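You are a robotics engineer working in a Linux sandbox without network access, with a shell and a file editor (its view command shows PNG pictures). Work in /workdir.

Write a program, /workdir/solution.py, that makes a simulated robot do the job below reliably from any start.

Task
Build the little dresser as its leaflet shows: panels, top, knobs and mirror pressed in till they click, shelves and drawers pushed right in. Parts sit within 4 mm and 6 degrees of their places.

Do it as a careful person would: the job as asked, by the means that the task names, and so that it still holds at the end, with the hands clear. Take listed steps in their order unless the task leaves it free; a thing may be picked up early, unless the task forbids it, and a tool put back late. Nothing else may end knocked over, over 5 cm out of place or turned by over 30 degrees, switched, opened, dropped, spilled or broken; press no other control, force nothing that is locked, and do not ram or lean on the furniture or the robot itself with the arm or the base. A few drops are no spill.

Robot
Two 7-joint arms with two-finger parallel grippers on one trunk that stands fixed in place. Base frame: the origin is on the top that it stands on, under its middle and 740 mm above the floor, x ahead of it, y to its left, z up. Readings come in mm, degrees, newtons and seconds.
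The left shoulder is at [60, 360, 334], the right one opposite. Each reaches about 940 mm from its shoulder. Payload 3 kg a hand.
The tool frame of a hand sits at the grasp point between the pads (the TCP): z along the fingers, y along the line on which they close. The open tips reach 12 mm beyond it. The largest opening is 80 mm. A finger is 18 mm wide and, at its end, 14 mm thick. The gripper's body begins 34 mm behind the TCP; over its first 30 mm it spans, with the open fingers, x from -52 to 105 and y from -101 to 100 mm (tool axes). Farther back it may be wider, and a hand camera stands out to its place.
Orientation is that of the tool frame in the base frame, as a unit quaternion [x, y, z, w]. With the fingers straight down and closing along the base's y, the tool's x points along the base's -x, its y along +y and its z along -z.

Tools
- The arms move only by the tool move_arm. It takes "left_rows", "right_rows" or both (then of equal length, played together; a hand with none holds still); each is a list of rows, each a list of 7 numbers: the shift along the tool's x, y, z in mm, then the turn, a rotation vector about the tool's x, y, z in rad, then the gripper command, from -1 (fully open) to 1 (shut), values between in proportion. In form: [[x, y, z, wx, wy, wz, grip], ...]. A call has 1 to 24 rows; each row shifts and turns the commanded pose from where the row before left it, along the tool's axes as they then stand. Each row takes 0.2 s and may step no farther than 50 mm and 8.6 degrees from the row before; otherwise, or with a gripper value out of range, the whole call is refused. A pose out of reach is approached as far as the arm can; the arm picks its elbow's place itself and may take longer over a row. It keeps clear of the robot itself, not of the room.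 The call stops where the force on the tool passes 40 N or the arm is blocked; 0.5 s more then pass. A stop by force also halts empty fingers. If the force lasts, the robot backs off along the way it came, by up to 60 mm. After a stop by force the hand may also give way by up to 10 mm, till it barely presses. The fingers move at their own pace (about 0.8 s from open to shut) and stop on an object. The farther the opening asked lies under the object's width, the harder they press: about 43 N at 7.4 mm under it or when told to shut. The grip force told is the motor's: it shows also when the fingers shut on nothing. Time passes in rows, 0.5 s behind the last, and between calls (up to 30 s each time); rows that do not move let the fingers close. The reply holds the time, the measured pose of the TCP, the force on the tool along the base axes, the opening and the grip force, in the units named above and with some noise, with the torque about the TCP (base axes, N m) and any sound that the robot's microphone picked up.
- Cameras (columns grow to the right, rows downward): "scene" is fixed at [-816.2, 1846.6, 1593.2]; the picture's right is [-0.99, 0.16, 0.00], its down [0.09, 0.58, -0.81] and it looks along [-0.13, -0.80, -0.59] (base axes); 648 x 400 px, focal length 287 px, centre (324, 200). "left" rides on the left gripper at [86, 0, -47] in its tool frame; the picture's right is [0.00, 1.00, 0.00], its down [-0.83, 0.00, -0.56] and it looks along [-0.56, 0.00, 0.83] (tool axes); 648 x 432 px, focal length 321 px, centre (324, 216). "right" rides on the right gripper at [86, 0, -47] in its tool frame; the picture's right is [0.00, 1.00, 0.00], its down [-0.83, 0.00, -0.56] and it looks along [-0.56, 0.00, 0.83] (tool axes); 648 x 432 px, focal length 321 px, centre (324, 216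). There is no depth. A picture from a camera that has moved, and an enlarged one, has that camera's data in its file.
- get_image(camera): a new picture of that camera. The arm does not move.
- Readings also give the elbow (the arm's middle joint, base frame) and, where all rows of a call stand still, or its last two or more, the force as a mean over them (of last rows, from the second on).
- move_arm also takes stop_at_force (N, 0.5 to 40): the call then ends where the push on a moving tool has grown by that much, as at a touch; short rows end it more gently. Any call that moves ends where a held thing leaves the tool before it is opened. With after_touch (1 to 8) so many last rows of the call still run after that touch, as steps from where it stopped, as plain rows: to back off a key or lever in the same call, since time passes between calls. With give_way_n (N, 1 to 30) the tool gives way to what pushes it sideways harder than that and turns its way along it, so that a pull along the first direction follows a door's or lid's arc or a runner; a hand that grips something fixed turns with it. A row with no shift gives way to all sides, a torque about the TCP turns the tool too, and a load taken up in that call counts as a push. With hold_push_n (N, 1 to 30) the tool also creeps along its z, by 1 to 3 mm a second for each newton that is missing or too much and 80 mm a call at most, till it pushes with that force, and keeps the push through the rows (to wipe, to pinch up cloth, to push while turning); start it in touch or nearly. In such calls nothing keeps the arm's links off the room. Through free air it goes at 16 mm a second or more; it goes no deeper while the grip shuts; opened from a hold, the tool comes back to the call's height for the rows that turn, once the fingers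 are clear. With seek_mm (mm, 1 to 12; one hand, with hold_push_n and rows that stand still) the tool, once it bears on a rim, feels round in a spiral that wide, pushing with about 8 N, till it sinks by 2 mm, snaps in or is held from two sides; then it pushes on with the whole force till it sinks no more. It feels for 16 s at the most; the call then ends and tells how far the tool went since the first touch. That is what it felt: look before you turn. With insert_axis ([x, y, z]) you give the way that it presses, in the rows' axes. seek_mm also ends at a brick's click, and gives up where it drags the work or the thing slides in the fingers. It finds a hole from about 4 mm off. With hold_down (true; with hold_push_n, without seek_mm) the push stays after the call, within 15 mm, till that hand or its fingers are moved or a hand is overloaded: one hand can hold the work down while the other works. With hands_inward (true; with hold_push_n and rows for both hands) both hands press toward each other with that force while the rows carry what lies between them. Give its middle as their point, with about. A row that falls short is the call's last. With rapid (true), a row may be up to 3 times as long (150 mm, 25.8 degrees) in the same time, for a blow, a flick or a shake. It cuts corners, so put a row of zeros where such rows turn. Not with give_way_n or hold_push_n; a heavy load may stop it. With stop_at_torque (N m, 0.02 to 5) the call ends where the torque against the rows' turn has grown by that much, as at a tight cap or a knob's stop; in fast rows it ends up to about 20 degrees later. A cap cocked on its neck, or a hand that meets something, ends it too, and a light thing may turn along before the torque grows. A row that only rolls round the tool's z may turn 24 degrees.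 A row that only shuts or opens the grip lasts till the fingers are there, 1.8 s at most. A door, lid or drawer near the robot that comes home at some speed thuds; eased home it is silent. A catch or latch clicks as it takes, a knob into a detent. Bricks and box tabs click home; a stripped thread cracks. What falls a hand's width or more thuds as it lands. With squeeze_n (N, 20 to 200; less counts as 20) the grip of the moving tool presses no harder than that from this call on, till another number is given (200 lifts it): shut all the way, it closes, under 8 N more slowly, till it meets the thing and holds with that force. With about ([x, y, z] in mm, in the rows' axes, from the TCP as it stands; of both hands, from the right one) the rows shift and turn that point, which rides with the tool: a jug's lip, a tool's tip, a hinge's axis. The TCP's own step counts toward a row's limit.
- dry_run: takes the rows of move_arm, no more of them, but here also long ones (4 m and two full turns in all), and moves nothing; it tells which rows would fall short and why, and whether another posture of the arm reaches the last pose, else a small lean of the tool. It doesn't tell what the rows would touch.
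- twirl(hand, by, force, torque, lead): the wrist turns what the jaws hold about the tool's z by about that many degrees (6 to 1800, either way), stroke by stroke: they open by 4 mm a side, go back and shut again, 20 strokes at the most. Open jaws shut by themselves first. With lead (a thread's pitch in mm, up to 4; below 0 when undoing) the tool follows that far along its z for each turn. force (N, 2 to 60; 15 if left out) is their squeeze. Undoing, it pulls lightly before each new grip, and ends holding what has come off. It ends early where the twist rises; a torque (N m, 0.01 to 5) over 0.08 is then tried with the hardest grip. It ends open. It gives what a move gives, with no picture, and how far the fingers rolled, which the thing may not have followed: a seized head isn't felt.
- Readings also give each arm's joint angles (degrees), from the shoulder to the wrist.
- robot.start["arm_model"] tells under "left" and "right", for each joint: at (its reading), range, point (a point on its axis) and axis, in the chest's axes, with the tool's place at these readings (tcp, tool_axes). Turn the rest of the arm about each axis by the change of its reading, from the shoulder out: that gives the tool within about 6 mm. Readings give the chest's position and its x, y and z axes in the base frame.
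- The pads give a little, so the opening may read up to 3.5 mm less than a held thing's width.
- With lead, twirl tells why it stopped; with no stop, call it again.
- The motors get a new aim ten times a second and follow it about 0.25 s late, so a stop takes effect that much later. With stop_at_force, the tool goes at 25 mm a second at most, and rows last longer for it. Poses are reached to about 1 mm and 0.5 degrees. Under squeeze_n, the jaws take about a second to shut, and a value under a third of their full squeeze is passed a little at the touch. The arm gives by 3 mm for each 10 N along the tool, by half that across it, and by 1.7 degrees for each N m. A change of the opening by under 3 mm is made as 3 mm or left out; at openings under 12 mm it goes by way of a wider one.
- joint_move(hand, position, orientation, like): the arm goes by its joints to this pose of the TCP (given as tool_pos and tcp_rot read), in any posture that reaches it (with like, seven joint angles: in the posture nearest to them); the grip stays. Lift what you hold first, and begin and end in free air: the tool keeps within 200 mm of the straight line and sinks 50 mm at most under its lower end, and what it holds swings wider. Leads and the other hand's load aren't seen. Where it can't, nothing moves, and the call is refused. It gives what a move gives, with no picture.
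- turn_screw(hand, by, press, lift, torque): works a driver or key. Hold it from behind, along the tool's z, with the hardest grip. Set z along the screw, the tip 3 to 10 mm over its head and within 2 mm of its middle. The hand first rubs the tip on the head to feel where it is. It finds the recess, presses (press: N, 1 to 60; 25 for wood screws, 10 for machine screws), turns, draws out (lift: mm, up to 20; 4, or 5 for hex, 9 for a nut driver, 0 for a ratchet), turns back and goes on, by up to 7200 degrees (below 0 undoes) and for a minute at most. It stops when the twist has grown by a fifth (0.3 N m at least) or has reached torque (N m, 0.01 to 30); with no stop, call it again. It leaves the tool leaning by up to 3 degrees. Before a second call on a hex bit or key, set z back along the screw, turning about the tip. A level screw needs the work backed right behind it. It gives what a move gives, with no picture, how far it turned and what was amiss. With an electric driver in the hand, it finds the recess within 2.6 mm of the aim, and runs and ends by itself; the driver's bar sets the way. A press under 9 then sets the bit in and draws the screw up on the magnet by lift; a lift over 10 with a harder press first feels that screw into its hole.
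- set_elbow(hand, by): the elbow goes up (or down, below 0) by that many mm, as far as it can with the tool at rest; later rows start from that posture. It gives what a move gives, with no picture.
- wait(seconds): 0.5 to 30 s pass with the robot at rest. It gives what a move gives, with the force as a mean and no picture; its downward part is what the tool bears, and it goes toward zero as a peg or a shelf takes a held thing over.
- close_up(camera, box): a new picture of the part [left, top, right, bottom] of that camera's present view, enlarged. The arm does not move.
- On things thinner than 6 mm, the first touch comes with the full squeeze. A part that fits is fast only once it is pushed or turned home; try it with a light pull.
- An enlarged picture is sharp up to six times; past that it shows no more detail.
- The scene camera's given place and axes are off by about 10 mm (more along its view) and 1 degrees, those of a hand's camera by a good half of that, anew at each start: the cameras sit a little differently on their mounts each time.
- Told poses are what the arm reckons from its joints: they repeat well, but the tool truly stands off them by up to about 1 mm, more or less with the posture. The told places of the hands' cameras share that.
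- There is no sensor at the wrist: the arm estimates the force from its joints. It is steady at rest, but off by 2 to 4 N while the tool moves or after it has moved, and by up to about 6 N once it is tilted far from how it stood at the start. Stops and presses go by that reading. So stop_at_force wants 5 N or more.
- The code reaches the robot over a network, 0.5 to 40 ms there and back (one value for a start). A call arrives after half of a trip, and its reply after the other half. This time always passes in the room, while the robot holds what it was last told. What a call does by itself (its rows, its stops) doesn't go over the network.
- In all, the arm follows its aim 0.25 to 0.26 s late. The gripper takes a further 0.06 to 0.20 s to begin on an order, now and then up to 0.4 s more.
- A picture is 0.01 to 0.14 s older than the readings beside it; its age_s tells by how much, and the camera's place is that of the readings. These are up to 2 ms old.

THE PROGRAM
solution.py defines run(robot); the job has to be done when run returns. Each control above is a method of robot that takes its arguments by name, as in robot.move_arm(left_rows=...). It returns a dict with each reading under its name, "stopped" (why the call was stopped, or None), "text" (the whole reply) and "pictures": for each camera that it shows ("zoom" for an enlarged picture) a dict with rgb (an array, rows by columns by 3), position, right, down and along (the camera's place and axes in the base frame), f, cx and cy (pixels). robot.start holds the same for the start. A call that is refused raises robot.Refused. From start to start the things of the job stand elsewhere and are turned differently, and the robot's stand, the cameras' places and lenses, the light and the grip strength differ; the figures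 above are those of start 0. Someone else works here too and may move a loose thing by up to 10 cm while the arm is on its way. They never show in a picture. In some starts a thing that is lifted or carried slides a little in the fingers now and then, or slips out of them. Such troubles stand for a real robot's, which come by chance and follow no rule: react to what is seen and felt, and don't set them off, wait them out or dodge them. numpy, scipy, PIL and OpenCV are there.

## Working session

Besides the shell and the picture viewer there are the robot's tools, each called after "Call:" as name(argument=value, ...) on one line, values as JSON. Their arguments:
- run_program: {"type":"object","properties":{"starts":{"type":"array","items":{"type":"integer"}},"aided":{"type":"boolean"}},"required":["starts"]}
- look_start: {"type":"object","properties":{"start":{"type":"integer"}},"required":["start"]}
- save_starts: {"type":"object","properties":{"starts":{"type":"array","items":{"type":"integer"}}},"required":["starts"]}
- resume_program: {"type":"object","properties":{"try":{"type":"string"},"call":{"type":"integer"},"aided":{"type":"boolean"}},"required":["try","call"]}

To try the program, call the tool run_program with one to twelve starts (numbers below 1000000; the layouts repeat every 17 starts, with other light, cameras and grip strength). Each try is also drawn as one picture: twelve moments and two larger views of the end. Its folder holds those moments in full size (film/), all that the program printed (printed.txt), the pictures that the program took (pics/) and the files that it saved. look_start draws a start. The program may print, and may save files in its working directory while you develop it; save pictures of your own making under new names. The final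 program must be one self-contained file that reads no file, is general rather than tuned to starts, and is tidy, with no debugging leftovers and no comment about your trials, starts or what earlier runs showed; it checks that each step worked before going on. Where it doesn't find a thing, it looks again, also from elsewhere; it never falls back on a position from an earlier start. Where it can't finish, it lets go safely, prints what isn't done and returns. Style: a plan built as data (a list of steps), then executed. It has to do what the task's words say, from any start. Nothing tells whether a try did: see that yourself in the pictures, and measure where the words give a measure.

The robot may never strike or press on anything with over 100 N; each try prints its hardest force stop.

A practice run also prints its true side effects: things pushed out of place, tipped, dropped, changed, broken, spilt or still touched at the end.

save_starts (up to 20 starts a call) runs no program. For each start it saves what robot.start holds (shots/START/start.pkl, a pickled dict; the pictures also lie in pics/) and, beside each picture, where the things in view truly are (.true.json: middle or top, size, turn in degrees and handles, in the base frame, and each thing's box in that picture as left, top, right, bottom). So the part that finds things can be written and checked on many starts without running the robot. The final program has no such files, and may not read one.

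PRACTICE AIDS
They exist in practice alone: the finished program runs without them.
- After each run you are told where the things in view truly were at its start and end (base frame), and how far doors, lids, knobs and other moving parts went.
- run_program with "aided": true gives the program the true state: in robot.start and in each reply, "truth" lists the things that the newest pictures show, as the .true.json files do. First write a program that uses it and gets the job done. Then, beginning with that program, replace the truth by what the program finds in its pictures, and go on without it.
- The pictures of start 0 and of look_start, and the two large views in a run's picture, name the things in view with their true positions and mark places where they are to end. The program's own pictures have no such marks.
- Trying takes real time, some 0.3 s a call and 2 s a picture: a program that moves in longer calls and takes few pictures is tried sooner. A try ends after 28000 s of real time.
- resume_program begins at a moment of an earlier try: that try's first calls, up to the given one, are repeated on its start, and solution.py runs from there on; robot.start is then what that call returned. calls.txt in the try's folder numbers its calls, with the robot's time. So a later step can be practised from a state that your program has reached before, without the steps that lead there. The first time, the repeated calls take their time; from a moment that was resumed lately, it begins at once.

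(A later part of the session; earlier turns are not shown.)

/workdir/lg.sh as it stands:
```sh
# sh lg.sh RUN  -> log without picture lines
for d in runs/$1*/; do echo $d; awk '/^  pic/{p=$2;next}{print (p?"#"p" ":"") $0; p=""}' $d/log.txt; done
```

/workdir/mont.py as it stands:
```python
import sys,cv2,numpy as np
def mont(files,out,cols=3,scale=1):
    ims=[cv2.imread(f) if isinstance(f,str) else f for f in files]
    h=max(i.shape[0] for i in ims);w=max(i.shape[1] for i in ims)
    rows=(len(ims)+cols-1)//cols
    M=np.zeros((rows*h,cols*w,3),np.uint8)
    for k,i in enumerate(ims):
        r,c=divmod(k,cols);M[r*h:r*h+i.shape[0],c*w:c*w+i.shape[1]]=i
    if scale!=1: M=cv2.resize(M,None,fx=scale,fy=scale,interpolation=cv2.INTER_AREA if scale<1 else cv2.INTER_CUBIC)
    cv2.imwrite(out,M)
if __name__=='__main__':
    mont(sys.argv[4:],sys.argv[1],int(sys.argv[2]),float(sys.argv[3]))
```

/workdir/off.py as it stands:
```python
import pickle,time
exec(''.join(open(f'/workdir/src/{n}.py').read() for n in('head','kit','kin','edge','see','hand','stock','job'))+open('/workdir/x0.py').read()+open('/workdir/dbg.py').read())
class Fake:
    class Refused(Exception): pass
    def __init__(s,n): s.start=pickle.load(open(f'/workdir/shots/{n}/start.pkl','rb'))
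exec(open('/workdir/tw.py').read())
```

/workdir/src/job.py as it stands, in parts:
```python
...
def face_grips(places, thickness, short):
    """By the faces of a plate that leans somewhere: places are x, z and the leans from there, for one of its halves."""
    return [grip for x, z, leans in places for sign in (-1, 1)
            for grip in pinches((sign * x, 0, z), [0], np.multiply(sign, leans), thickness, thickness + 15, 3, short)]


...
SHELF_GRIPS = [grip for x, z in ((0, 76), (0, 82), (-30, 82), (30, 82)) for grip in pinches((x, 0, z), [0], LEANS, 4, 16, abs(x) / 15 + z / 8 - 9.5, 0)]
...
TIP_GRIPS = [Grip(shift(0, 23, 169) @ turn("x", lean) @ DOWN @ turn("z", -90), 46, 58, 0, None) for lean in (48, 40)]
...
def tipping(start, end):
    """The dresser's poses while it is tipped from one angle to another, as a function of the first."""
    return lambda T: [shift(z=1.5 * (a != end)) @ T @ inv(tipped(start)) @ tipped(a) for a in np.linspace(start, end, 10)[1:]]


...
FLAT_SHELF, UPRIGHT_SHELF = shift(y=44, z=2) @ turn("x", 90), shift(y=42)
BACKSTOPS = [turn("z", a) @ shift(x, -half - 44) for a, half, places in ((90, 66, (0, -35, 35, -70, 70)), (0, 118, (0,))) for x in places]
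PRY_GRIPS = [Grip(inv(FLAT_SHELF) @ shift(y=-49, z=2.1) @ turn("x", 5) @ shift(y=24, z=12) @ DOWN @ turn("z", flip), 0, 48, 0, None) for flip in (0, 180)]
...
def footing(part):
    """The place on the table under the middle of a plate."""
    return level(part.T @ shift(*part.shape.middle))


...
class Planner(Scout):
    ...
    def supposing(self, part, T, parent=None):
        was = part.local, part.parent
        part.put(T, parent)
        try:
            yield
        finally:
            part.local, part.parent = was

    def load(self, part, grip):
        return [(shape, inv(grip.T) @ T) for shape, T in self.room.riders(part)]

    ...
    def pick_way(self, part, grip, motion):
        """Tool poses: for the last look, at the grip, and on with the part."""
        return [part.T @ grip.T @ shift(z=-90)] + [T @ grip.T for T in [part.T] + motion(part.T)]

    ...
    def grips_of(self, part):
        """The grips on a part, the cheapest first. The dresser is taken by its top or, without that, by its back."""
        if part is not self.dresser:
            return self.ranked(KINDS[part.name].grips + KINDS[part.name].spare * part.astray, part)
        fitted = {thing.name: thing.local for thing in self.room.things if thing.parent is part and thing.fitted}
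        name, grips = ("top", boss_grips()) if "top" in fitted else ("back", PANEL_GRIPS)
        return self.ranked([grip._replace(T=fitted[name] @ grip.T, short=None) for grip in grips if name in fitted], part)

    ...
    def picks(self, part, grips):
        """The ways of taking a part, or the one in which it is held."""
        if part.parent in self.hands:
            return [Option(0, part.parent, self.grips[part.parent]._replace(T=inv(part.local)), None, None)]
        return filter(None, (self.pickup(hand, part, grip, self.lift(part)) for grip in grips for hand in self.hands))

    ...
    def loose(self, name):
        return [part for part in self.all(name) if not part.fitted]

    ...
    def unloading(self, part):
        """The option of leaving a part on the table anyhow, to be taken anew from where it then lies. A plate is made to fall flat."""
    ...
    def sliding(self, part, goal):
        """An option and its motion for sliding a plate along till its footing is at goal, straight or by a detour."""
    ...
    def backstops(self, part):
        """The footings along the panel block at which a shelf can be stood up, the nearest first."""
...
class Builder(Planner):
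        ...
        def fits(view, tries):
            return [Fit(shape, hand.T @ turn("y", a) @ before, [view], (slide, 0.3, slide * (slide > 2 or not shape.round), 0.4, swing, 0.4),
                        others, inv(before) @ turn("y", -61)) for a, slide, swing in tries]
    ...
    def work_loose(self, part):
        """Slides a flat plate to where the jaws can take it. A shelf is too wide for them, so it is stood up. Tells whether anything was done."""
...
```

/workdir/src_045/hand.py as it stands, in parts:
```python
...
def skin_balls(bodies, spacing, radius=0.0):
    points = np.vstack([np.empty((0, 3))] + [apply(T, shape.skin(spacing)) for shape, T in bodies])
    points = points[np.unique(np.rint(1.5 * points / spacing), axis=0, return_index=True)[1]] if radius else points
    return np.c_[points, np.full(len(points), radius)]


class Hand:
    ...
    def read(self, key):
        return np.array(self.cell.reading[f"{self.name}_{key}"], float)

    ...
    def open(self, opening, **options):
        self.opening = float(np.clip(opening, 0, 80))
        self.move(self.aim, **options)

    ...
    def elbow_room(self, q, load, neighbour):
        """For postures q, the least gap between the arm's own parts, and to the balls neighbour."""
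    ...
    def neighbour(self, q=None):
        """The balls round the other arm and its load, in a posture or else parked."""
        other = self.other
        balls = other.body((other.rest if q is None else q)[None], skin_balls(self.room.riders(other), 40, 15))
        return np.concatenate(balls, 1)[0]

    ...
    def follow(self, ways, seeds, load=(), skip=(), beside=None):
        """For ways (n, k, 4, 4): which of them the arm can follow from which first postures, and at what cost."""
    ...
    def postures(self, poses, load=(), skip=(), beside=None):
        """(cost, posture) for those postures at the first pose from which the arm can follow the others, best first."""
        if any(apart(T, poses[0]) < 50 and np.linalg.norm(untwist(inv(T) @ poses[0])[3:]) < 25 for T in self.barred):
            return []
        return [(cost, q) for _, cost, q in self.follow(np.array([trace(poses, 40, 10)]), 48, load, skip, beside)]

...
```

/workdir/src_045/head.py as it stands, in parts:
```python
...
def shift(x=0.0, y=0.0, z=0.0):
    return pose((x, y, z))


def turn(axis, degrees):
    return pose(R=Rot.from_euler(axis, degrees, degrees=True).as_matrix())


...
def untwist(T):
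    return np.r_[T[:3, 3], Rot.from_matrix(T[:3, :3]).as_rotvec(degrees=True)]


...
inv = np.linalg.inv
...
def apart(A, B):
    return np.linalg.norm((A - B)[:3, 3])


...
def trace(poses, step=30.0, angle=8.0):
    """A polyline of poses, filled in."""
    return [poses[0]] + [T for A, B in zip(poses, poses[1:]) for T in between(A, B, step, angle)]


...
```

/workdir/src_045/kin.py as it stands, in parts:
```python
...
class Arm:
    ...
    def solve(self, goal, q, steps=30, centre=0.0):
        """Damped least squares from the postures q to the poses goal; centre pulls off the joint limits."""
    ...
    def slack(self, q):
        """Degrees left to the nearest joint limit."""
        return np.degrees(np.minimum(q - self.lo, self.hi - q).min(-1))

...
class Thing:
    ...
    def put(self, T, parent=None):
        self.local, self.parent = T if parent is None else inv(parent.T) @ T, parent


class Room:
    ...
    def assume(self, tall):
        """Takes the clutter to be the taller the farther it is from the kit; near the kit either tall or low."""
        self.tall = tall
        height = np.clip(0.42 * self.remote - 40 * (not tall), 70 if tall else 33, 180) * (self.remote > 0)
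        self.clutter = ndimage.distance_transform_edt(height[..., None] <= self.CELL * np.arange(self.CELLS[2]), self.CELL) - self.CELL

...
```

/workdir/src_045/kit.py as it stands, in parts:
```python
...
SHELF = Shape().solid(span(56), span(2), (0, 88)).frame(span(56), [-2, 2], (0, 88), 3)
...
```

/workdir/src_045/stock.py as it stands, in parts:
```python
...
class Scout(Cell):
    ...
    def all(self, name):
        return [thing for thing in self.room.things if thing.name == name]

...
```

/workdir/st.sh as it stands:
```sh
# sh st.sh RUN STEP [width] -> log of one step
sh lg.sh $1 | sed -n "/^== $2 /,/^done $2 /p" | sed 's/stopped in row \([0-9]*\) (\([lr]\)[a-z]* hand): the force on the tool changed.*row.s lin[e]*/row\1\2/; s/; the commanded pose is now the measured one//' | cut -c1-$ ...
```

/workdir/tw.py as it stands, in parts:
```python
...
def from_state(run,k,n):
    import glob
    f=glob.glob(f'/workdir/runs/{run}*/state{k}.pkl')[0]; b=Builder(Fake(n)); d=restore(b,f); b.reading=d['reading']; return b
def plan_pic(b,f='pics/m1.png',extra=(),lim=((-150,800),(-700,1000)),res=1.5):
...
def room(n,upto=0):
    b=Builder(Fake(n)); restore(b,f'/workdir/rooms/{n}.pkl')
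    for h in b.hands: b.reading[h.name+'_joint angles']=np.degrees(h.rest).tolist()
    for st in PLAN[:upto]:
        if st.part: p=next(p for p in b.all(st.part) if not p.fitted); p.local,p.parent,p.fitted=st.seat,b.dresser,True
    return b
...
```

View /workdir/pics/m1.png

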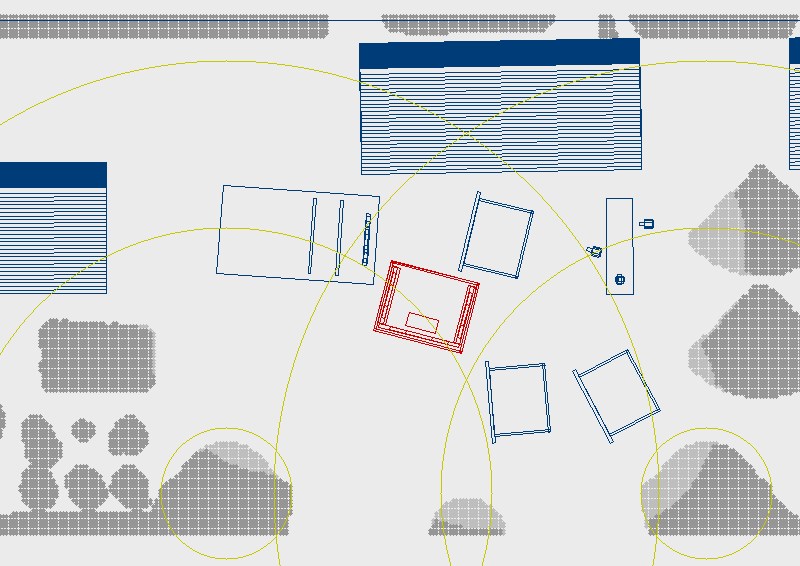

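```bash
cd /workdir && sed -n 1,71p src/kin.py; cat > t10.py <<'E'
exec(open('off.py').read())
b=from_state('053_start3',6,3); b.room.assume(False); h=b.hands[1]; g=TIP_GRIPS[0]
w=b.pick_way(b.dresser,g,tipping(0,90)); w+=[w[-1]@shift(z=-105)]
print([len(h.postures(w,b.load(b.dresser,g),[b.dresser])) for k in range(12)])
ways=np.array([trace(w,40,10)])
for _,c,q in h.follow(ways,600,b.load(b.dresser,g),[b.dresser])[:6]:
    Q=[q[None]]
    for T in ways[0,1:]: Q.append(h.arm.solve(T[None],Q[-1],6)[0])
    Q=np.vstack(Q); print(round(c,1),np.degrees(q).round(),np.degrees(Q[-1]).round(),h.arm.slack(Q).min().round(1),h.elbow_room(Q,skin_balls(b.load(b.dresser,g),40,10),h.neighbour()).min().round(1))
E
python3 t10.py
```

```text
# ---------------------------------------------------------------- arms, and the room round them

class Arm:
    """Kinematics of one arm, from the screw axes that the robot tells."""

    def __init__(self, model, chest_pos, chest_axes):
        A, o = np.array(chest_axes, float).T, np.array(chest_pos, float)
        self.at = np.radians(model["at"])
        self.lo, self.hi = np.radians(model["range"]).T
        self.hi[3] = np.radians(164)
        self.points = np.array(model["point"]) @ A.T + o
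        self.axes = unit(np.array(model["axis"]) @ A.T)
        self.home = pose(A @ model["tcp"] + o, Rot.from_matrix(A @ np.array(model["tool_axes"]).T).as_matrix())
        self.K = np.array([np.cross(np.eye(3), a) for a in self.axes])
        self.KK = self.K @ self.K
        self.forearm = np.sign(self.axes[4] @ (self.points[4] - self.points[3]))
        x, y, z = self.points[0]
        self.column = np.array([[x - 30, y, 30, 105]] + [[x, y, h, 70] for h in np.linspace(120, z - 50, 4)])

    def chain(self, q):
        """For postures q (n, 7): the tool poses, and the points and axes of the joints."""
        n = len(q)
        R, t = np.tile(np.eye(3), (n, 1, 1)), np.zeros((n, 3))
        points, axes = np.empty((n, 7, 3)), np.empty((n, 7, 3))
        s, c = np.sin(q - self.at), 1 - np.cos(q - self.at)
        for j in range(7):
            points[:, j], axes[:, j] = R @ self.points[j] + t, R @ self.axes[j]
            R = R @ (np.eye(3) + s[:, j, None, None] * self.K[j] + c[:, j, None, None] * self.KK[j])
            t = points[:, j] - R @ self.points[j]
        T = np.tile(np.eye(4), (n, 1, 1))
        T[:, :3, :3], T[:, :3, 3] = R @ self.home[:3, :3], R @ self.home[:3, 3] + t
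        return T, points, axes

    def solve(self, goal, q, steps=30, centre=0.0):
        """Damped least squares from the postures q to the poses goal; centre pulls off the joint limits."""
        q = np.array(q, float)
        mid, half = (self.hi + self.lo) / 2, (self.hi - self.lo) / 2
        for i in range(steps + 1):
            T, points, axes = self.chain(q)
            turn = Rot.from_matrix(goal[..., :3, :3] @ T[:, :3, :3].transpose(0, 2, 1)).as_rotvec()
            err = np.hstack([(goal[..., :3, 3] - T[:, :3, 3]) / 300, turn])
            size = np.linalg.norm(err, axis=1, keepdims=True)
            if i == steps or (not centre and size.max() < 1e-3):
                return q, size[:, 0] < 4e-3
            J = np.concatenate([np.cross(axes, T[:, None, :3, 3] - points) / 300, axes], 2)
            inverse = np.linalg.solve(J.transpose(0, 2, 1) @ J + (1e-3 + 0.02 * size[..., None]) * np.eye(6), J.transpose(0, 2, 1))
            dq = (err[:, None] @ inverse)[:, 0]
            if centre and i < steps - 5:
                pull = -centre * ((q - mid) / half) ** 7
                dq += pull - (pull[:, None] @ J @ inverse)[:, 0]
            dq /= np.maximum(1, np.abs(dq).max(1, keepdims=True) / 0.5)
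            q = np.clip(q + dq, self.lo, self.hi)

    def slack(self, q):
        """Degrees left to the nearest joint limit."""
        return np.degrees(np.minimum(q - self.lo, self.hi - q).min(-1))

    def links(self, q):
        """The tool poses, and balls (x, y, z, radius) round the upper arm, the forearm and the wrist."""
        T, p, a = self.chain(q)
        shoulder, elbow, wrist, fore = p[:, 0], p[:, 3], p[:, 4], self.forearm * a[:, 4]
        tool = lambda back: T[:, :3, 3] - back * T[:, :3, 2]
        upper = [(shoulder + k * a[:, 1], 68) for k in (-60, 60)] + [(shoulder + k * (p[:, 2] - shoulder), 65) for k in (0.35, 0.6, 0.85)]
        lower = [(elbow + k * a[:, 3], 66) for k in (-55, 55)] + [(wrist - 280 * fore, 64), (wrist - 200 * fore, 64)]
        lower += [(wrist - k * fore + side * a[:, 5], 40) for k in (140, 75) for side in (-72, 72)]
        end = [(wrist + k * a[:, 5], 54) for k in (-72, 0, 72)] + [((wrist + tool(207)) / 2, 52), (tool(190), 50), (tool(240), 50)]
        return T, *(np.stack([np.c_[c, np.full(len(c), r)] for c, r in balls], 1) for balls in (upper, lower, end))


[2, 1, 1, 2, 1, 1, 0, 1, 1, 2, 1, 3]
3.5 [ -25.   51.   75.  113.   -6.   74. -110.] [ 53.  24.  38. 131. -64.  66. -29.] 23.4 13.2
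3.6 [ -23.   46.   72.  114.   -0.   73. -114.] [ 55.  23.  35. 131. -63.  65. -29.] 23.0 12.5
3.6 [ -23.   45.   71.  114.    0.   73. -115.] [ 55.  23.  35. 131. -63.  65. -29.] 23.0 12.4
3.7 [ -20.   39.   66.  113.    7.   74. -120.] [ 57.  22.  33. 131. -62.  64. -30.] 22.8 11.8
3.9 [ -13.   32.   57.  113.   15.   75. -126.] [ 60.  22.  30. 131. -61.  63. -30.] 22.7 11.1
4.0 [  -7.   28.   50.  113.   20.   76. -130.] [ 62.  21.  28. 131. -60.  62. -31.] 22.6 10.5
```

```bash
cd /workdir && sh st.sh 053_start11 7 120 | grep -v "press\|adjust" ; sh st.sh 053_start11 8 120 | grep -v "press"; sh st.sh 053_start11 17 120 | grep -v "press"
```

```text
== 7 slide shelf 1 in
carry shelf right 4.10 [0.0 0.0 76.0 0.0 180.0 0.0] False
#47 measure panel block 0.76 [-0.5 0.0 -0.4 -0.0 0.0 0.3]
grip shelf right 3.60 [0.1 -0.3 0.2 0.1 -0.3 0.1]
INJECT shelf [482.8 204.4 175.6 -1.6 -0.8 50.6]
TROUBLE the right arm was stopped on its way
LOST shelf 0.00 ['heard: snap', 'heard: snap']
TROUBLE the shelf is not where it was
#51 again shelf [371.4 214.0 0.0] 4 0.84 144.58 [333.0 231.4 5.3 -47.7 81.3 -87.6]
carry shelf right 4.06 [0.0 0.0 76.0 0.0 180.0 0.0] False
#52 measure panel block 0.69 [0.1 -0.3 -0.0 0.0 0.0 0.0]
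grip shelf right 3.60 [-0.2 0.6 0.5 -0.3 0.1 0.1]
INJECT shelf [434.4 80.4 162.8 0.1 -0.3 89.6]
LOST shelf 0.00 ['heard: snap', 'heard: snap']
TROUBLE the shelf is not where it was
#56 again shelf [433.8 109.3 0.0] 4 0.91 96.22 [434.7 83.0 100.7 -127.4 126.9 0.0]
carry shelf right 3.83 [0.0 0.0 76.0 0.0 180.0 0.0] False
#57 measure shelf 0.75 [-0.8 -2.3 0.0 0.0 0.0 0.2]
grip shelf right 3.60 [-0.5 0.3 0.5 0.2 -0.2 -0.2]
#58 measure plinth 0.76 [-1.6 -0.6 -0.2 -0.1 -0.0 0.7]
#59 measure plinth 0.73 [0.1 0.1 -0.0 -0.1 -0.0 0.0]
entered 82.33 [-0.6 -0.2 0.2]
in 0.13 []
done 7 True clock 547.10 cpu 12.27
== 8 slide shelf 2 in
TROUBLE no grip gets the shelf to its place
#60 measure shelf 0.77 [-0.9 -0.6 0.1 -0.0 0.0 0.2]
  STOP 562.40 stopped in row 10 (right hand): the force on the tool changed by as much as was asked; the commanded pose 
slide [0.8 -0.3 0.4 -0.1 -0.0 0.0] [371.5 292.1 -0.3 -0.0 0.0 -79.7]
slid [0.9 -1.6 5.1 0.4 -0.2 -0.1] [-3.2 -4.6 6.1]
#61 measure shelf 0.10 [-3.6 6.3 -0.0 0.0 -0.0 -1.7]
measure shelf 0.10 [14.4 9.0 -0.0 0.0 0.0 -2.4]
TROUBLE the shelf is not where it was
#65 again shelf [370.9 266.0 0.0] 4 0.82 117.52 [329.2 282.9 0.6 -57.2 84.0 -85.8]
#66 measure shelf 0.75 [0.3 -0.3 -0.4 0.0 0.0 0.1]
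  STOP 613.60 row10l 8 [-73.2 61.2 66.4 153.2 -96.8 54.1 54.5] [391.2 257.3 16.3 33.7 176.8 0.0] [-0.4 0.0 -0.4]
slide [-0.7 -0.7 0.3 0.0 -0.0 -0.1] [377.7 257.7 -0.3 -0.0 0.0 -79.7]
slid [-0.9 -0.8 0.2 0.0 -0.1 0.2] [0.2 -0.6 6.7]
#67 measure shelf 0.77 [0.1 -0.2 -0.3 -0.0 0.0 -0.4]
#68 measure panel block 0.67 [5.4 3.8 -0.0 -0.0 -0.0 -1.2]
measure shelf 0.83 [-0.5 -0.8 -0.1 0.0 0.0 -0.2]
lies [6.0 -13.4 0.3 0.0 -0.0 0.6]
#69 measure panel block 0.75 [3.0 0.4 0.0 0.0 -0.0 -0.9]
measure shelf 0.83 [2.8 -2.5 0.0 -0.0 -0.0 -0.5]
carry shelf right 4.45 [0.0 0.0 76.0 180.0 0.0 0.0] False
#70 measure shelf 0.71 [0.2 0.2 0.0 -0.0 0.0 -0.1]
grip shelf right 3.60 [0.3 -0.2 0.2 -0.1 0.5 -0.3]
#71 measure plinth 0.72 [0.1 -0.1 -0.0 0.1 0.0 -0.1]
#72 measure plinth 0.73 [-0.0 -0.1 -0.1 0.1 0.0 0.0]
entered 81.59 [-0.9 1.0 0.6]
in -0.21 []
done 8 True clock 704.10 cpu 10.68
carry mirror left 4.58 [0.0 0.0 62.0 -0.0 -165.0 -0.0] False
#137 measure panel block 0.70 [1.0 -0.1 0.1 -0.1 -0.0 -0.0]
adjust mirror 0.63 [0.0 -0.0 0.0 -0.0 0.0 -0.0]
grip mirror left 5.60 [0.6 -0.1 -0.1 -0.2 -0.0 -0.2]
INJECT mirror [511.1 217.1 96.1 0.2 -0.0 8.4]
TROUBLE the left hand did not get where it should
LOST mirror 0.00 ['heard: snap', 'heard: snap']
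TROUBLE the mirror is not where it was
#141 again mirror [759.5 186.5 0.0] 4 0.17 -85.16 [726.9 190.3 145.3 40.0 76.3 43.7]
#144 again mirror [760.5 284.8 0.0] 4 0.09 -107.31 [725.6 284.2 152.4 -82.7 71.0 -74.9]
#148 again mirror [759.0 324.8 0.0] 4 0.08 -100.73 [728.2 349.9 144.8 99.0 61.1 102.1]
#151 again mirror [262.2 554.8 0.0] 4 0.29 -63.83 [299.9 582.0 6.3 -61.7 -77.4 79.3]
#156 again mirror [483.6 184.4 0.0] 4 0.52 1.09 [436.3 138.3 58.3 44.6 -14.7 54.4]
#158 again mirror [788.2 228.7 0.0] 3 0.07 -62.49 [727.8 273.7 184.4 121.6 22.1 82.0]
#162 again mirror [532.8 184.3 0.0] 4 0.53 27.20 [511.1 219.1 15.7 -1.3 3.7 -171.9]
carry mirror left 4.80 [0.0 0.0 62.0 178.5 0.0 23.5] False
#163 measure mirror 0.58 [-0.9 0.9 -0.0 -0.0 -0.0 1.2]
grip mirror left 5.60 [-0.7 -0.3 0.7 0.3 0.3 0.1]
#164 measure plinth 0.32 [-0.8 -0.2 0.0 0.0 -0.0 0.0]
measure plinth 0.32 [-0.9 -0.2 0.0 0.0 -0.0 0.0]
TROUBLE the plinth is not where it was
#168 again plinth [449.9 76.7 0.0] 4 0.74 441.54 [434.0 79.5 -0.2 -0.0 -0.1 90.7]
carry mirror left 1.78 [-0.5 -0.0 61.1 178.4 0.0 23.9] False
#169 measure plinth 0.90 [0.6 -0.3 0.4 0.0 -0.0 -0.1]
#170 measure plinth 0.86 [-0.1 0.1 0.1 0.0 -0.0 0.0]
entered 7.81 [-1.5 -0.3 1.8]
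  STOP 1738.90 row1l 8 [45.8 -3.8 -3.4 136.5 -13.0 58.1 -39.0] [411.3 78.1 237.4 -118.8 -120.0 -15.5] [-2.3 -1.2 0.2]
in 7.81 []
#171 measure plinth 0.89 [-0.2 -0.1 0.0 -0.0 -0.0 -0.0]
entered 7.01 [0.7 -2.3 -1.0]
  STOP 1750.80 row1l 8 [45.3 -3.8 -2.7 136.8 -13.8 58.1 -38.3] [410.0 79.7 235.6 -118.6 -119.9 -16.5] [-1.8 -1.1 -1.8]
in -3.39 ['heard: snap']
done 17 True clock 1762.90 cpu 83.71
```

View /workdir/runs/053_start11/film.png

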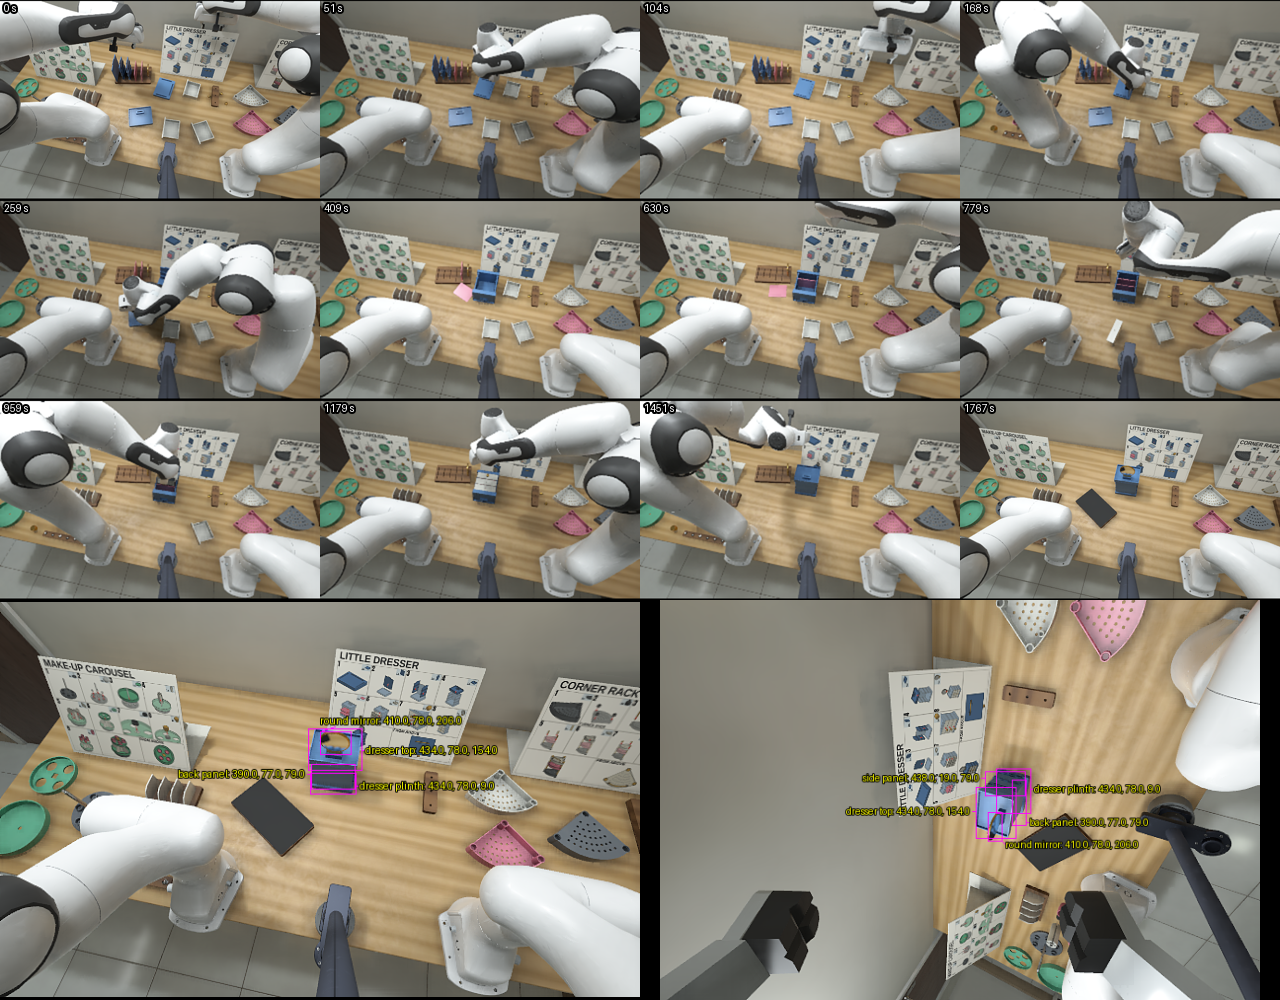

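```bash
cd /workdir && for s in 5 7 9; do sh st.sh 053_start$s 7 130 | grep "again\|INJ"; done; cat ov.py | head -30; ls runs/053_start5/ | grep state | tr '\n' ' '; python3 ov.py 3 0.66 053_5:57 053_7:58 053_9:49 053_11:164:raw 053_11:162 053_1:175:raw
```

```text
INJECT shelf [408.0 331.1 174.2 -1.3 2.7 55.9]
#54 again shelf [279.6 304.2 0.0] 4 0.84 142.75 [315.6 330.4 2.1 -45.8 -97.9 95.3]
INJECT shelf [443.7 334.3 217.1 4.3 -4.4 -1.0]
#59 again shelf [590.5 335.3 0.0] 4 0.82 146.62 [628.7 335.5 0.6 -56.3 -57.0 76.3]
INJECT shelf [441.3 237.2 159.9 0.0 0.1 -2.2]
#60 again shelf [441.6 221.5 0.0] 4 0.66 78.57 [442.7 237.2 18.7 31.6 -1.4 -2.4]
INJECT shelf [412.5 81.6 163.0 0.0 0.1 90.2]
INJECT shelf [412.5 81.6 162.9 0.0 0.1 90.2]
#51 again shelf [390.7 115.4 0.0] 4 0.85 125.40 [436.2 131.3 68.2 108.2 20.9 -102.4]
# python3 ov.py cols scale RUN:N[:raw]...  -> overlay of the model as it was before each picture's fit
exec(open('off.py').read())
import sys
from mont import mont
ims=[]
for a in sys.argv[3:]:
    run,n,*names=a.split(':'); v=getv(run.replace('_','_start'),f'v{int(n):03d}')
    things=[(SHAPES[m],T) for m,T in v.model if m!='leaflet' and m in SHAPES]
    ims.append(v.rgb[...,::-1].copy() if names==['raw'] else draw(v,things))
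mont(ims,'pics/m1.png',int(sys.argv[1]),float(sys.argv[2]))
state1.pkl state2.pkl state3.pkl state4.pkl state5.pkl state6.pkl state7.pkl state8.pkl 
```

View /workdir/pics/m1.png

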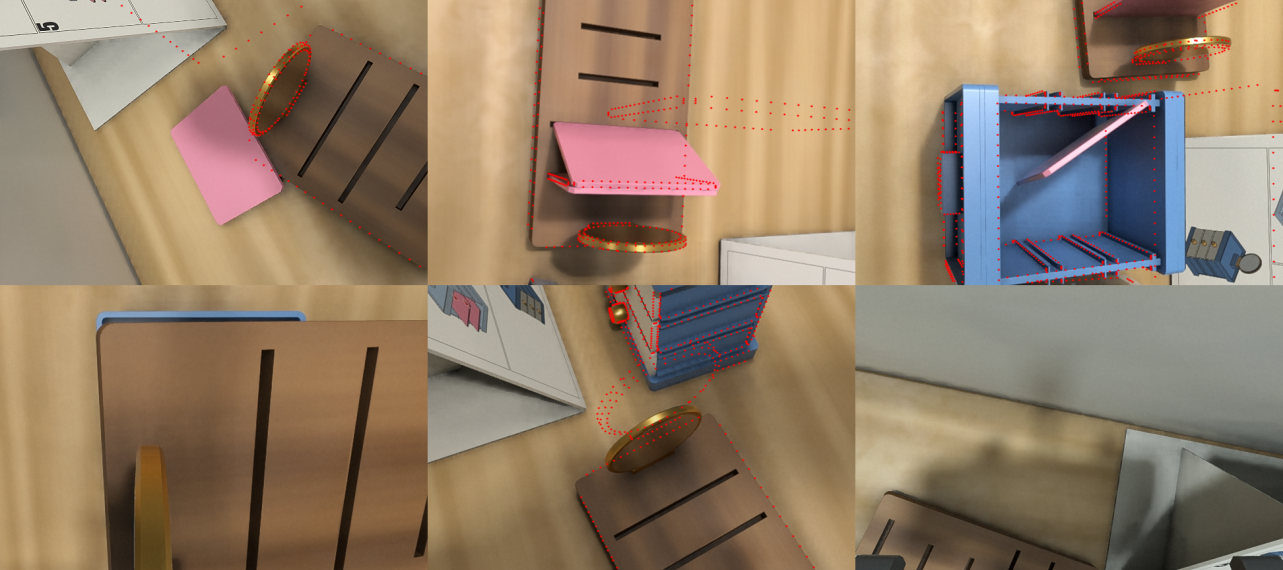

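```bash
cd /workdir && cat > t10.py <<'E'
exec(open('off.py').read())
import sys
b=from_state(sys.argv[1],int(sys.argv[2]),int(sys.argv[1].split('start')[1])%17); b.room.assume(False)
ex=[]
for part in b.loose('shelf'):
    if not part.astray: continue
    print('shelf',untwist(footing(part)).round(),part.T[2].round(2),'picks',len(list(itertools.islice(b.picks(part,b.grips_of(part)),3))))
    t=time.time(); ps=list(b.backstops(part)); print([untwist(p).round()[[0,1,5]] for p in ps],time.time()-t)
    ex+=[(SHELF,p@FLAT_SHELF) for p in ps]
    b.slide=lambda part,goal:print('  ',untwist(goal).round()[[0,1,5]],bool(b.sliding(part,goal)))
    if abs(part.T[2,1])>0.5: b.work_loose(part)
plan_pic(b,extra=ex,lim=((50,800),(-200,750)))
E
python3 t10.py 053_start5 8
```

```text
shelf [587. 335.   0.   0.   0.  90.] [ 0.01  0.96 -0.29 26.16] picks 0
[array([580., 405., 118.]), array([563., 435., 118.]), array([546., 466., 118.]), array([530., 497., 118.]), array([513., 528., 118.])] 1.7780189514160156
   [587. 408. 118.] False
   [570. 439. 118.] False
   [553. 470. 118.] False
   [537. 501. 118.] False
   [520. 531. 118.] False
shelf [365. 327.   0.   0.   0. 118.] [-0.    1.   -0.    1.87] picks 0
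[array([370., 330., -62.]), array([386., 300., -62.]), array([546., 466., 118.]), array([530., 497., 118.]), array([513., 528., 118.])] 1.653012990951538
   [553. 470. 118.] False
   [537. 501. 118.] False
   [520. 531. 118.] False
```

View /workdir/pics/m1.png

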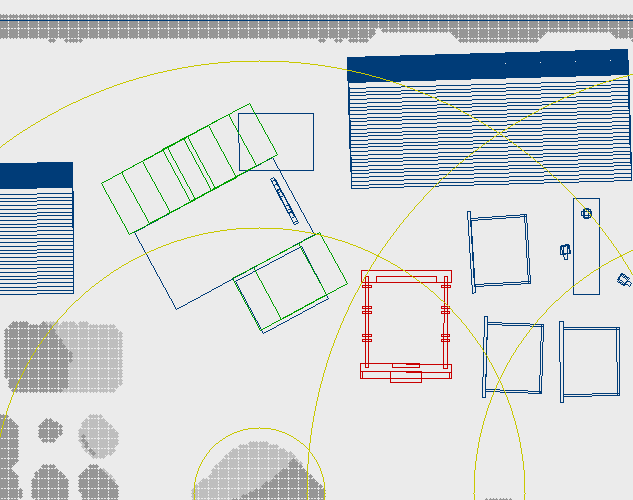

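```bash
cd /workdir && cat > t11.py <<'E'
exec(open('off.py').read())
b=from_state('053_start5',8,5); b.room.assume(False)
def why(h,part,grip,motion,go=True):
    way=b.pick_way(part,grip,motion); way+=[way[-1]@shift(z=-105)]*go
    return h.name,round(h.fits(way[:2],grip.opening,[part.root]),1),round(h.fits(way[1:],grip.opening,[part.root],skip=[part]),1),len(h.postures(way,b.load(part,grip),[part]*go)),len(h.follow(np.array([trace(way,40,10)]),400,b.load(part,grip),[part]))
p1,p2=b.loose('shelf')
place=sorted((b.all('panel block')[0].T@turn('z',a)@T for a in (0,180) for T in BACKSTOPS),key=lambda p:apart(p,footing(p2)))
for pl in place[:4]:
  with b.supposing(p2,pl@FLAT_SHELF):
    print(untwist(pl).round(),[why(h,p2,g,prying) for h in b.hands for g in PRY_GRIPS])
  with b.supposing(p2,pl@UPRIGHT_SHELF): print(len(list(b.picks(p2,SHELF_GRIPS))))
pk=b.pickup
def spy(h,part,grip,motion,go=False):
    if h.name=='left': print(why(h,part,grip,motion,go),end=' ')
    return None
goal=list(b.backstops(p1))[1]; b.pickup=spy
alike=[p1.T@shift(z=44)@turn(axis,180)@shift(z=-44) for axis in 'xyz']; p1.put(max([p1.T,*alike],key=lambda T:np.trace(inv(goal@FLAT_SHELF)@T)))
b.sliding(p1,goal@shift(y=-8))
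E
python3 t11.py | cut -c1-700
```

```text
[370. 330.  -0.   0.  -0. -62.] [('left', np.float64(0.7), np.float64(0.7), 0, 0), ('left', np.float64(0.7), np.float64(0.7), 0, 0), ('right', np.float64(0.7), np.float64(0.7), 0, 0), ('right', np.float64(0.7), np.float64(0.7), 9, 22)]
40
[386. 300.  -0.   0.  -0. -62.] [('left', np.float64(0.7), np.float64(0.7), 0, 0), ('left', np.float64(-16.2), np.float64(-14.7), 0, 0), ('right', np.float64(0.7), np.float64(0.7), 1, 3), ('right', np.float64(-16.2), np.float64(-14.7), 12, 30)]
40
[353. 361.  -0.   0.  -0. -62.] [('left', np.float64(0.7), np.float64(0.7), 0, 0), ('left', np.float64(0.7), np.float64(0.7), 0, 0), ('right', np.float64(0.7), np.float64(0.7), 0, 0), ('right', np.float64(0.7), np.float64(0.7), 0, 0)]
42
[336. 392.  -0.   0.  -0. -62.] [('left', np.float64(0.7), np.float64(0.7), 0, 0), ('left', np.float64(0.7), np.float64(0.7), 0, 0), ('right', np.float64(0.7), np.float64(0.7), 0, 0), ('right', np.float64(0.7), np.float64(0.7), 0, 0)]
34
('left', np.float64(-7.1), np.float64(-5.8), 5, 24) ('left', np.float64(-10.6), np.float64(-10.6), 11, 19) ('left', np.float64(-7.6), np.float64(-6.3), 5, 17) ('left', np.float64(-7.6), np.float64(-6.3), 5, 17) ('left', np.float64(-6.2), np.float64(-5.3), 9, 32) ('left', np.float64(-7.3), np.float64(-7.3), 8, 34) ('left', np.float64(-12.2), np.float64(-15.1), 6, 12) ('left', np.float64(-12.2), np.float64(-15.1), 10, 20) ('left', np.float64(-19.5), np.float64(-18.1), 6, 13) ('left', np.float64(-6.4), np.float64(-13.8), 9, 27) ('left', np.float64(-4.8), np.float64(-4.8), 4, 16) ('left', np.float64(-4.8), np.float64(-4.8), 7, 24) ('left', np.float64(-7.1), np.float64(-6.2), 7, 19) ('left', np.f
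```

```bash
cd /workdir && cat > t11.py <<'E'
exec(open('off.py').read())
b=from_state('053_start9',8,9); b.room.assume(False)
part=[p for p in b.loose('shelf') if p.astray][0]; print(part.T.round(2))
for x,z,leans in [(46,78,(30,50,70,90)),(50,60,(50,75,90)),(46,44,(60,90,120)),(46,26,(90,110,130)),(46,10,(90,110,130,150))]:
    print(x,z,[(l,len(list(b.picks(part,face_grips([(x,z,(l,))],4,45))))) for l in leans])
for k,p in enumerate(b.picks(part,b.grips_of(part))): print(untwist(p.grip.T).round(),p.hand.name)
print(b.unloading(part))
E
python3 t11.py | cut -c1-200; sh st.sh 053_start1 17 130 2>/dev/null | head -20; sed -n '/^def patches/,/^def /p' src/see.py
```

```text
[[ -0.1    0.52   0.85 361.67]
 [  0.15  -0.83   0.53  84.52]
 [  0.98   0.18   0.    67.87]
 [  0.     0.     0.     1.  ]]
46 78 [(30, 0), (50, 0), (70, 0), (90, 0)]
50 60 [(50, 0), (75, 0), (90, 0)]
46 44 [(60, 2), (90, 0), (120, 0)]
46 26 [(90, 3), (110, 3), (130, 0)]
46 10 [(90, 3), (110, 3), (130, 1), (150, 0)]
None
== 17 press the mirror in
carry mirror left 4.70 [0.0 0.0 62.0 -0.0 -165.0 -0.0] False
#164 measure panel block 0.72 [-0.4 1.0 0.2 -0.0 -0.0 -0.2]
adjust mirror 0.68 [-0.0 0.1 0.0 0.1 -0.0 -0.2]
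grip mirror left 5.70 [0.1 -0.4 -0.1 -0.2 -0.0 -0.3]
INJECT mirror [520.7 193.6 173.6 0.5 -0.1 -14.8]
TROUBLE the left arm was stopped on its way
LOST mirror 0.00 ['heard: snap', 'heard: snap']
TROUBLE the mirror is not where it was
#168 again mirror [488.6 173.7 0.0] 4 0.72 2.13 [481.6 209.1 3.2 -72.7 63.8 -63.2]
#171 again mirror [768.8 188.9 0.0] 4 0.06 -107.48 [718.1 199.4 203.6 113.3 31.4 82.0]
#175 again mirror [767.8 258.2 0.0] 4 0.08 -108.68 [737.5 316.5 101.8 40.7 62.0 65.4]
#178 again mirror [271.6 563.1 0.0] 4 0.33 -46.75 [308.2 553.4 -4.8 -69.1 -66.5 70.9]
#182 again mirror [776.7 230.7 0.0] 3 0.07 -68.39 [766.5 248.7 207.1 21.5 -96.8 83.8]
#186 again mirror [536.5 158.2 0.0] 4 0.76 10.61 [507.7 180.4 2.3 16.2 118.9 119.4]
#189 again mirror [230.2 585.2 0.0] 4 0.33 -59.70 [310.7 571.5 0.7 -69.3 -69.9 68.5]
#193 again mirror [547.7 423.2 0.0] 4 0.29 -43.11 [559.8 355.5 89.8 24.4 178.1 -3.8]
#196 again mirror [776.4 327.9 0.0] 4 0.06 -110.60 [736.2 259.6 123.7 69.3 45.9 81.1]
#200 again mirror [250.1 502.7 0.0] 4 0.28 -59.23 [282.6 562.0 25.7 -39.5 -109.6 111.1]
#204 again mirror [402.1 -40.3 0.0] 4 0.51 5.00 [340.7 17.7 50.5 95.5 60.9 69.5]
def patches(view, names, alike, radius, is_clutter, place):
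    """Lines of sight to where stray pixels off the clutter fill some of a disc of this radius; first those near a place."""
    stray, size = strays(view, names, alike)[1].astype(np.float32), radius * view.f / view.T[2, 3]
    pixels = np.argwhere(stray)
    stray[tuple(pixels[is_clutter(view.meets(pixels[:, ::-1], 10))].T)] = 0
    share = cv2.GaussianBlur(stray, (0, 0), 0.5 * size)
    peaks = np.argwhere((share == ndimage.maximum_filter(share, int(2 * size))) & (share > 0.04))
    peaks = sorted(peaks, key=lambda k: np.linalg.norm(view.meets(k[::-1], 0)[:2] - place) / 700 - min(share[tuple(k)], 0.25))
    return [np.array([view.meets(k[::-1], z) for z in (0, 130)]) for k in peaks]


def guesses(shape, names, views, alike, others, ends, chains=10):
```

```bash
cd /workdir && cat t3.py; sed -n '/^class Fit/,/^def /p' src/edge.py | head -80; sed -n '/^def guesses/,$p' src/see.py; grep -n "def strays" -A12 src/see.py
```

```text
exec(open('off.py').read())
import sys
for run,n in (('040_start1',1),('040_start2',2)):
  for k,c in enumerate(pickle.load(open(f'runs/{run}/cases.pkl','rb'))):
    b=from_state(run,101+k,n); part=b.room.things[c['index']]; v=getv(run,f"v{c['pics'][0]:03d}")
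    for t,(m,T) in zip(b.room.things[2:],v.model): t.put(T)
    names,alike,others=b.company(part); shape=part.shape; place=apply(c['was'],shape.middle)[:2]
    found=patches(v,names,alike,shape.half.max(),b.room.is_clutter,place)
    s=' '.join(f'{fmt(l[0,:2])}' for l in found[:3]); t=time.time()
    a,e=c['pics']; vs=[v]+[getv(run,f'v{i:03d}') for i in (range(e-2,e+1) if c['ok'] else range(a+1,a+4))]
    f=locate(shape,names,vs,alike,others,found[0]); cen=apply(bedded(shape,f.T),shape.middle)
    key={'back':'back panel','side':'side panel','drawer':'little drawer','knob':'drawer knob'}.get(part.name,part.name)
    near=min([x for x in c['truth'] if key in x['name']],key=lambda x:np.linalg.norm(np.array(x['centre'])-cen))
    print(part.name,s,'|',f'{f.score:.2f} {f.proof:.0f}',fmt(cen),fmt(near['centre']-cen),f'{time.time()-t:.0f}s')
class Fit:
    """The pose near T at which a shape's edges lie on those of the views.

    spread gives the doubt about T along and about the axes of pivot, a frame on the shape (mm, degrees; 0 is certain).
    score is the share of the visible edges that were found, weight the same but less where those are few,
    and proof how many were found beyond what chance gives."""

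    def __init__(self, shape, T, views, spread, others=(), pivot=np.eye(4)):
        self.shape, self.T, self.views, self.others, self.pivot = shape, T, views, list(others), pivot
        self.spread = np.array(spread, float)
        self.score, self.weight, self.proof, self.matches = 0.0, 0.0, 0.0, []
        self.offset = np.zeros(6)
        if self.search():
            for width in (2.5, 1.5, 1.0, 0.7):
                self.refine(width)

    def advance(self, step):
        self.offset = self.offset + step
        self.T = self.T @ self.pivot @ twist(step * self.spread) @ inv(self.pivot)

    def search(self):
        """Cross-entropy search for the twist that brings most edge points onto edges."""
        lines = [(view, *outline(self.shape, self.T, view, self.others, self.pivot)[1:]) for view in self.views]
        lines = [line for line in lines if len(line[1])]
        if sum(len(line[1]) for line in lines) < 12:
            return False
        J = np.vstack([line[3] for line in lines]) * self.spread
        reach = int(np.clip(2.5 * np.percentile(np.linalg.norm(J, axis=1), 90), 4, 90))
        peaks = np.vstack([view.edges(pixels, normals, reach)[0] for view, pixels, normals, _ in lines]).astype(np.float32)
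        rng = np.random.default_rng(0)
        tries, step = rng.normal(size=(3000, 6)), 0.5
        for _ in range(7):
            blur = max(0.7, 0.12 * step * reach)
            field = np.max([np.roll(peaks, k, 1) * np.exp(-k * k / 8 / blur ** 2) for k in range(-int(4 * blur), int(4 * blur) + 1)], 0)
            column = np.clip(np.rint(2 * (tries @ J.T + reach)).astype(int), 0, 4 * reach)
            gain = field[np.arange(len(J)), column].mean(1) - 0.004 * (tries ** 2 * (self.spread > 0)).sum(1)
            best = tries[np.argsort(-gain)[:25]]
            tries = np.vstack([best, np.repeat(best, 30, 0) + step * rng.normal(size=(750, 6)) * rng.uniform(0, 1, (750, 6))])
            step *= 0.6
        self.advance(best[0])
        return True

    def refine(self, width):
        """A robust least squares step to the nearest edges."""
        self.matches, rows = [], []
        for view in self.views:
            seen, pixels, normals, J = outline(self.shape, self.T, view, self.others, self.pivot)
            if len(seen):
                strength, at = view.edges(pixels, normals, 5)
                merit = strength * np.exp(-0.5 * (at / (1.5 * width)) ** 2)
                k = np.arange(len(seen)), merit.argmax(1)
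                self.matches.append((view, self.shape.points[seen], pixels + at[k][:, None] * normals, normals, merit[k]))
                rows.append(np.c_[J * self.spread, at[k], merit[k]])
        if not rows:
            return
        rows = np.vstack(rows)
        J, gap, merit, step = rows[:, :6], rows[:, 6], rows[:, 7], np.zeros(6)
        for _ in range(4):
            w = 0.5 * merit / (1 + ((gap - J @ step) / width) ** 2)
            H = J.T @ (J * w[:, None]) + np.eye(6)
            step = np.linalg.solve(H, J.T @ (w * gap) - self.offset)
        self.advance(step)
        self.score, self.weight, self.proof = merit.mean(), merit.sum() / (len(merit) + 15), (merit - 0.45).sum()


def calibrate(fits, T):
def guesses(shape, names, views, alike, others, ends, chains=10):
    """Poses, between two points or so, in which a shape lies on pixels of its colours and covers the stray ones."""
    rng, middle, half = np.random.default_rng(0), shape.middle, shape.half
    points = rng.permutation(shape.skin(half.max() / 4) - middle)[:60]
    clues = []
    for view in views:
        share, stray = strays(view, names, alike)
        share = cv2.GaussianBlur(np.maximum(share, 0.4 * silhouettes(view, others + view.blinds, 0)).astype(np.float32), (0, 0), 2)
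        pixels = rng.permutation(np.argwhere(stray)[:, ::-1])[:60]
        clues.append((view, np.pad(share, 1, constant_values=0.3), np.c_[(pixels - view.centre) / view.f, np.ones(len(pixels))] @ view.T[:3, :3].T))

    def merit(Ts):
        world = carried(Ts, points)
        total = np.minimum(world[..., 2].min(1) + 1, 0) / 20
        for view, share, rays in clues:
            u, v = np.moveaxis(np.clip(view.project(world) + 1.5, 0, view.size + 1).astype(int), -1, 0)
            eye, along = (view.T[:3, 3] - Ts[:, :3, 3])[:, None] @ Ts[:, :3, :3], rays @ Ts[:, :3, :3] + 1e-9
            t0, t1 = (-half - 1 - eye) / along, (half + 1 - eye) / along
            total += (share[v, u].mean(1) + (np.minimum(t0, t1).max(2) < np.maximum(t0, t1).min(2)).sum(1) / max(len(rays), 1)) / len(clues)
        return total

    def scattered(Ts, size):
        steps = size * rng.normal(size=(len(Ts), 6)) * rng.uniform(size=(len(Ts), 6))
        Ts = Ts.copy()
        Ts[:, :3, 3] += steps[:, :3] * (half.max() / 2 + 8)
        Ts[:, :3, :3] = Ts[:, :3, :3] @ Rot.from_rotvec(0.8 * steps[:, 3:]).as_matrix()
        return Ts

    found = []
    for _ in range(chains):
        Ts = np.tile(HERE, (500, 1, 1))
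        Ts[:, :3, :3], Ts[:, :3, 3] = Rot.from_quat(rng.normal(size=(500, 4))).as_matrix(), rng.permutation(np.linspace(*ends, 500))
        for size in np.geomspace(1, 0.05, 16):
            best = Ts[np.argsort(-merit(Ts))[:8]]
            Ts = np.vstack([best, scattered(np.repeat(best, 25, 0), size)])
        found.append(best[0])
    kept = []
    for T in np.array(found)[np.argsort(-merit(np.array(found)))]:
        if not any(apart(T, other) < 6 and np.abs(np.diag(inv(other) @ T)).min() > 0.99 for other in kept):
            kept.append(T)
    return [T @ flip @ shift(*-middle) for T in kept[:5] for flip in (HERE, turn("x", 180), DOWN, turn("z", 180))]
106:def strays(view, names, alike):
107-    """How much each pixel is of these colours, and the pixels of them that the bodies alike do not explain."""
108-    shares = colours(view)
109-    share = sum(shares[name] for name in names.split()).clip(0, 1)
110-    stray = (share > 0.5) & ~silhouettes(view, alike + view.blinds, 4)
111-    return share, cv2.morphologyEx(stray.astype(np.uint8), cv2.MORPH_OPEN, np.ones((3, 3)))
112-
113-
114-def patches(view, names, alike, radius, is_clutter, place):
115-    """Lines of sight to where stray pixels off the clutter fill some of a disc of this radius; first those near a place."""
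116-    stray, size = strays(view, names, alike)[1].astype(np.float32), radius * view.f / view.T[2, 3]
117-    pixels = np.argwhere(stray)
118-    stray[tuple(pixels[is_clutter(view.meets(pixels[:, ::-1], 10))].T)] = 0
```

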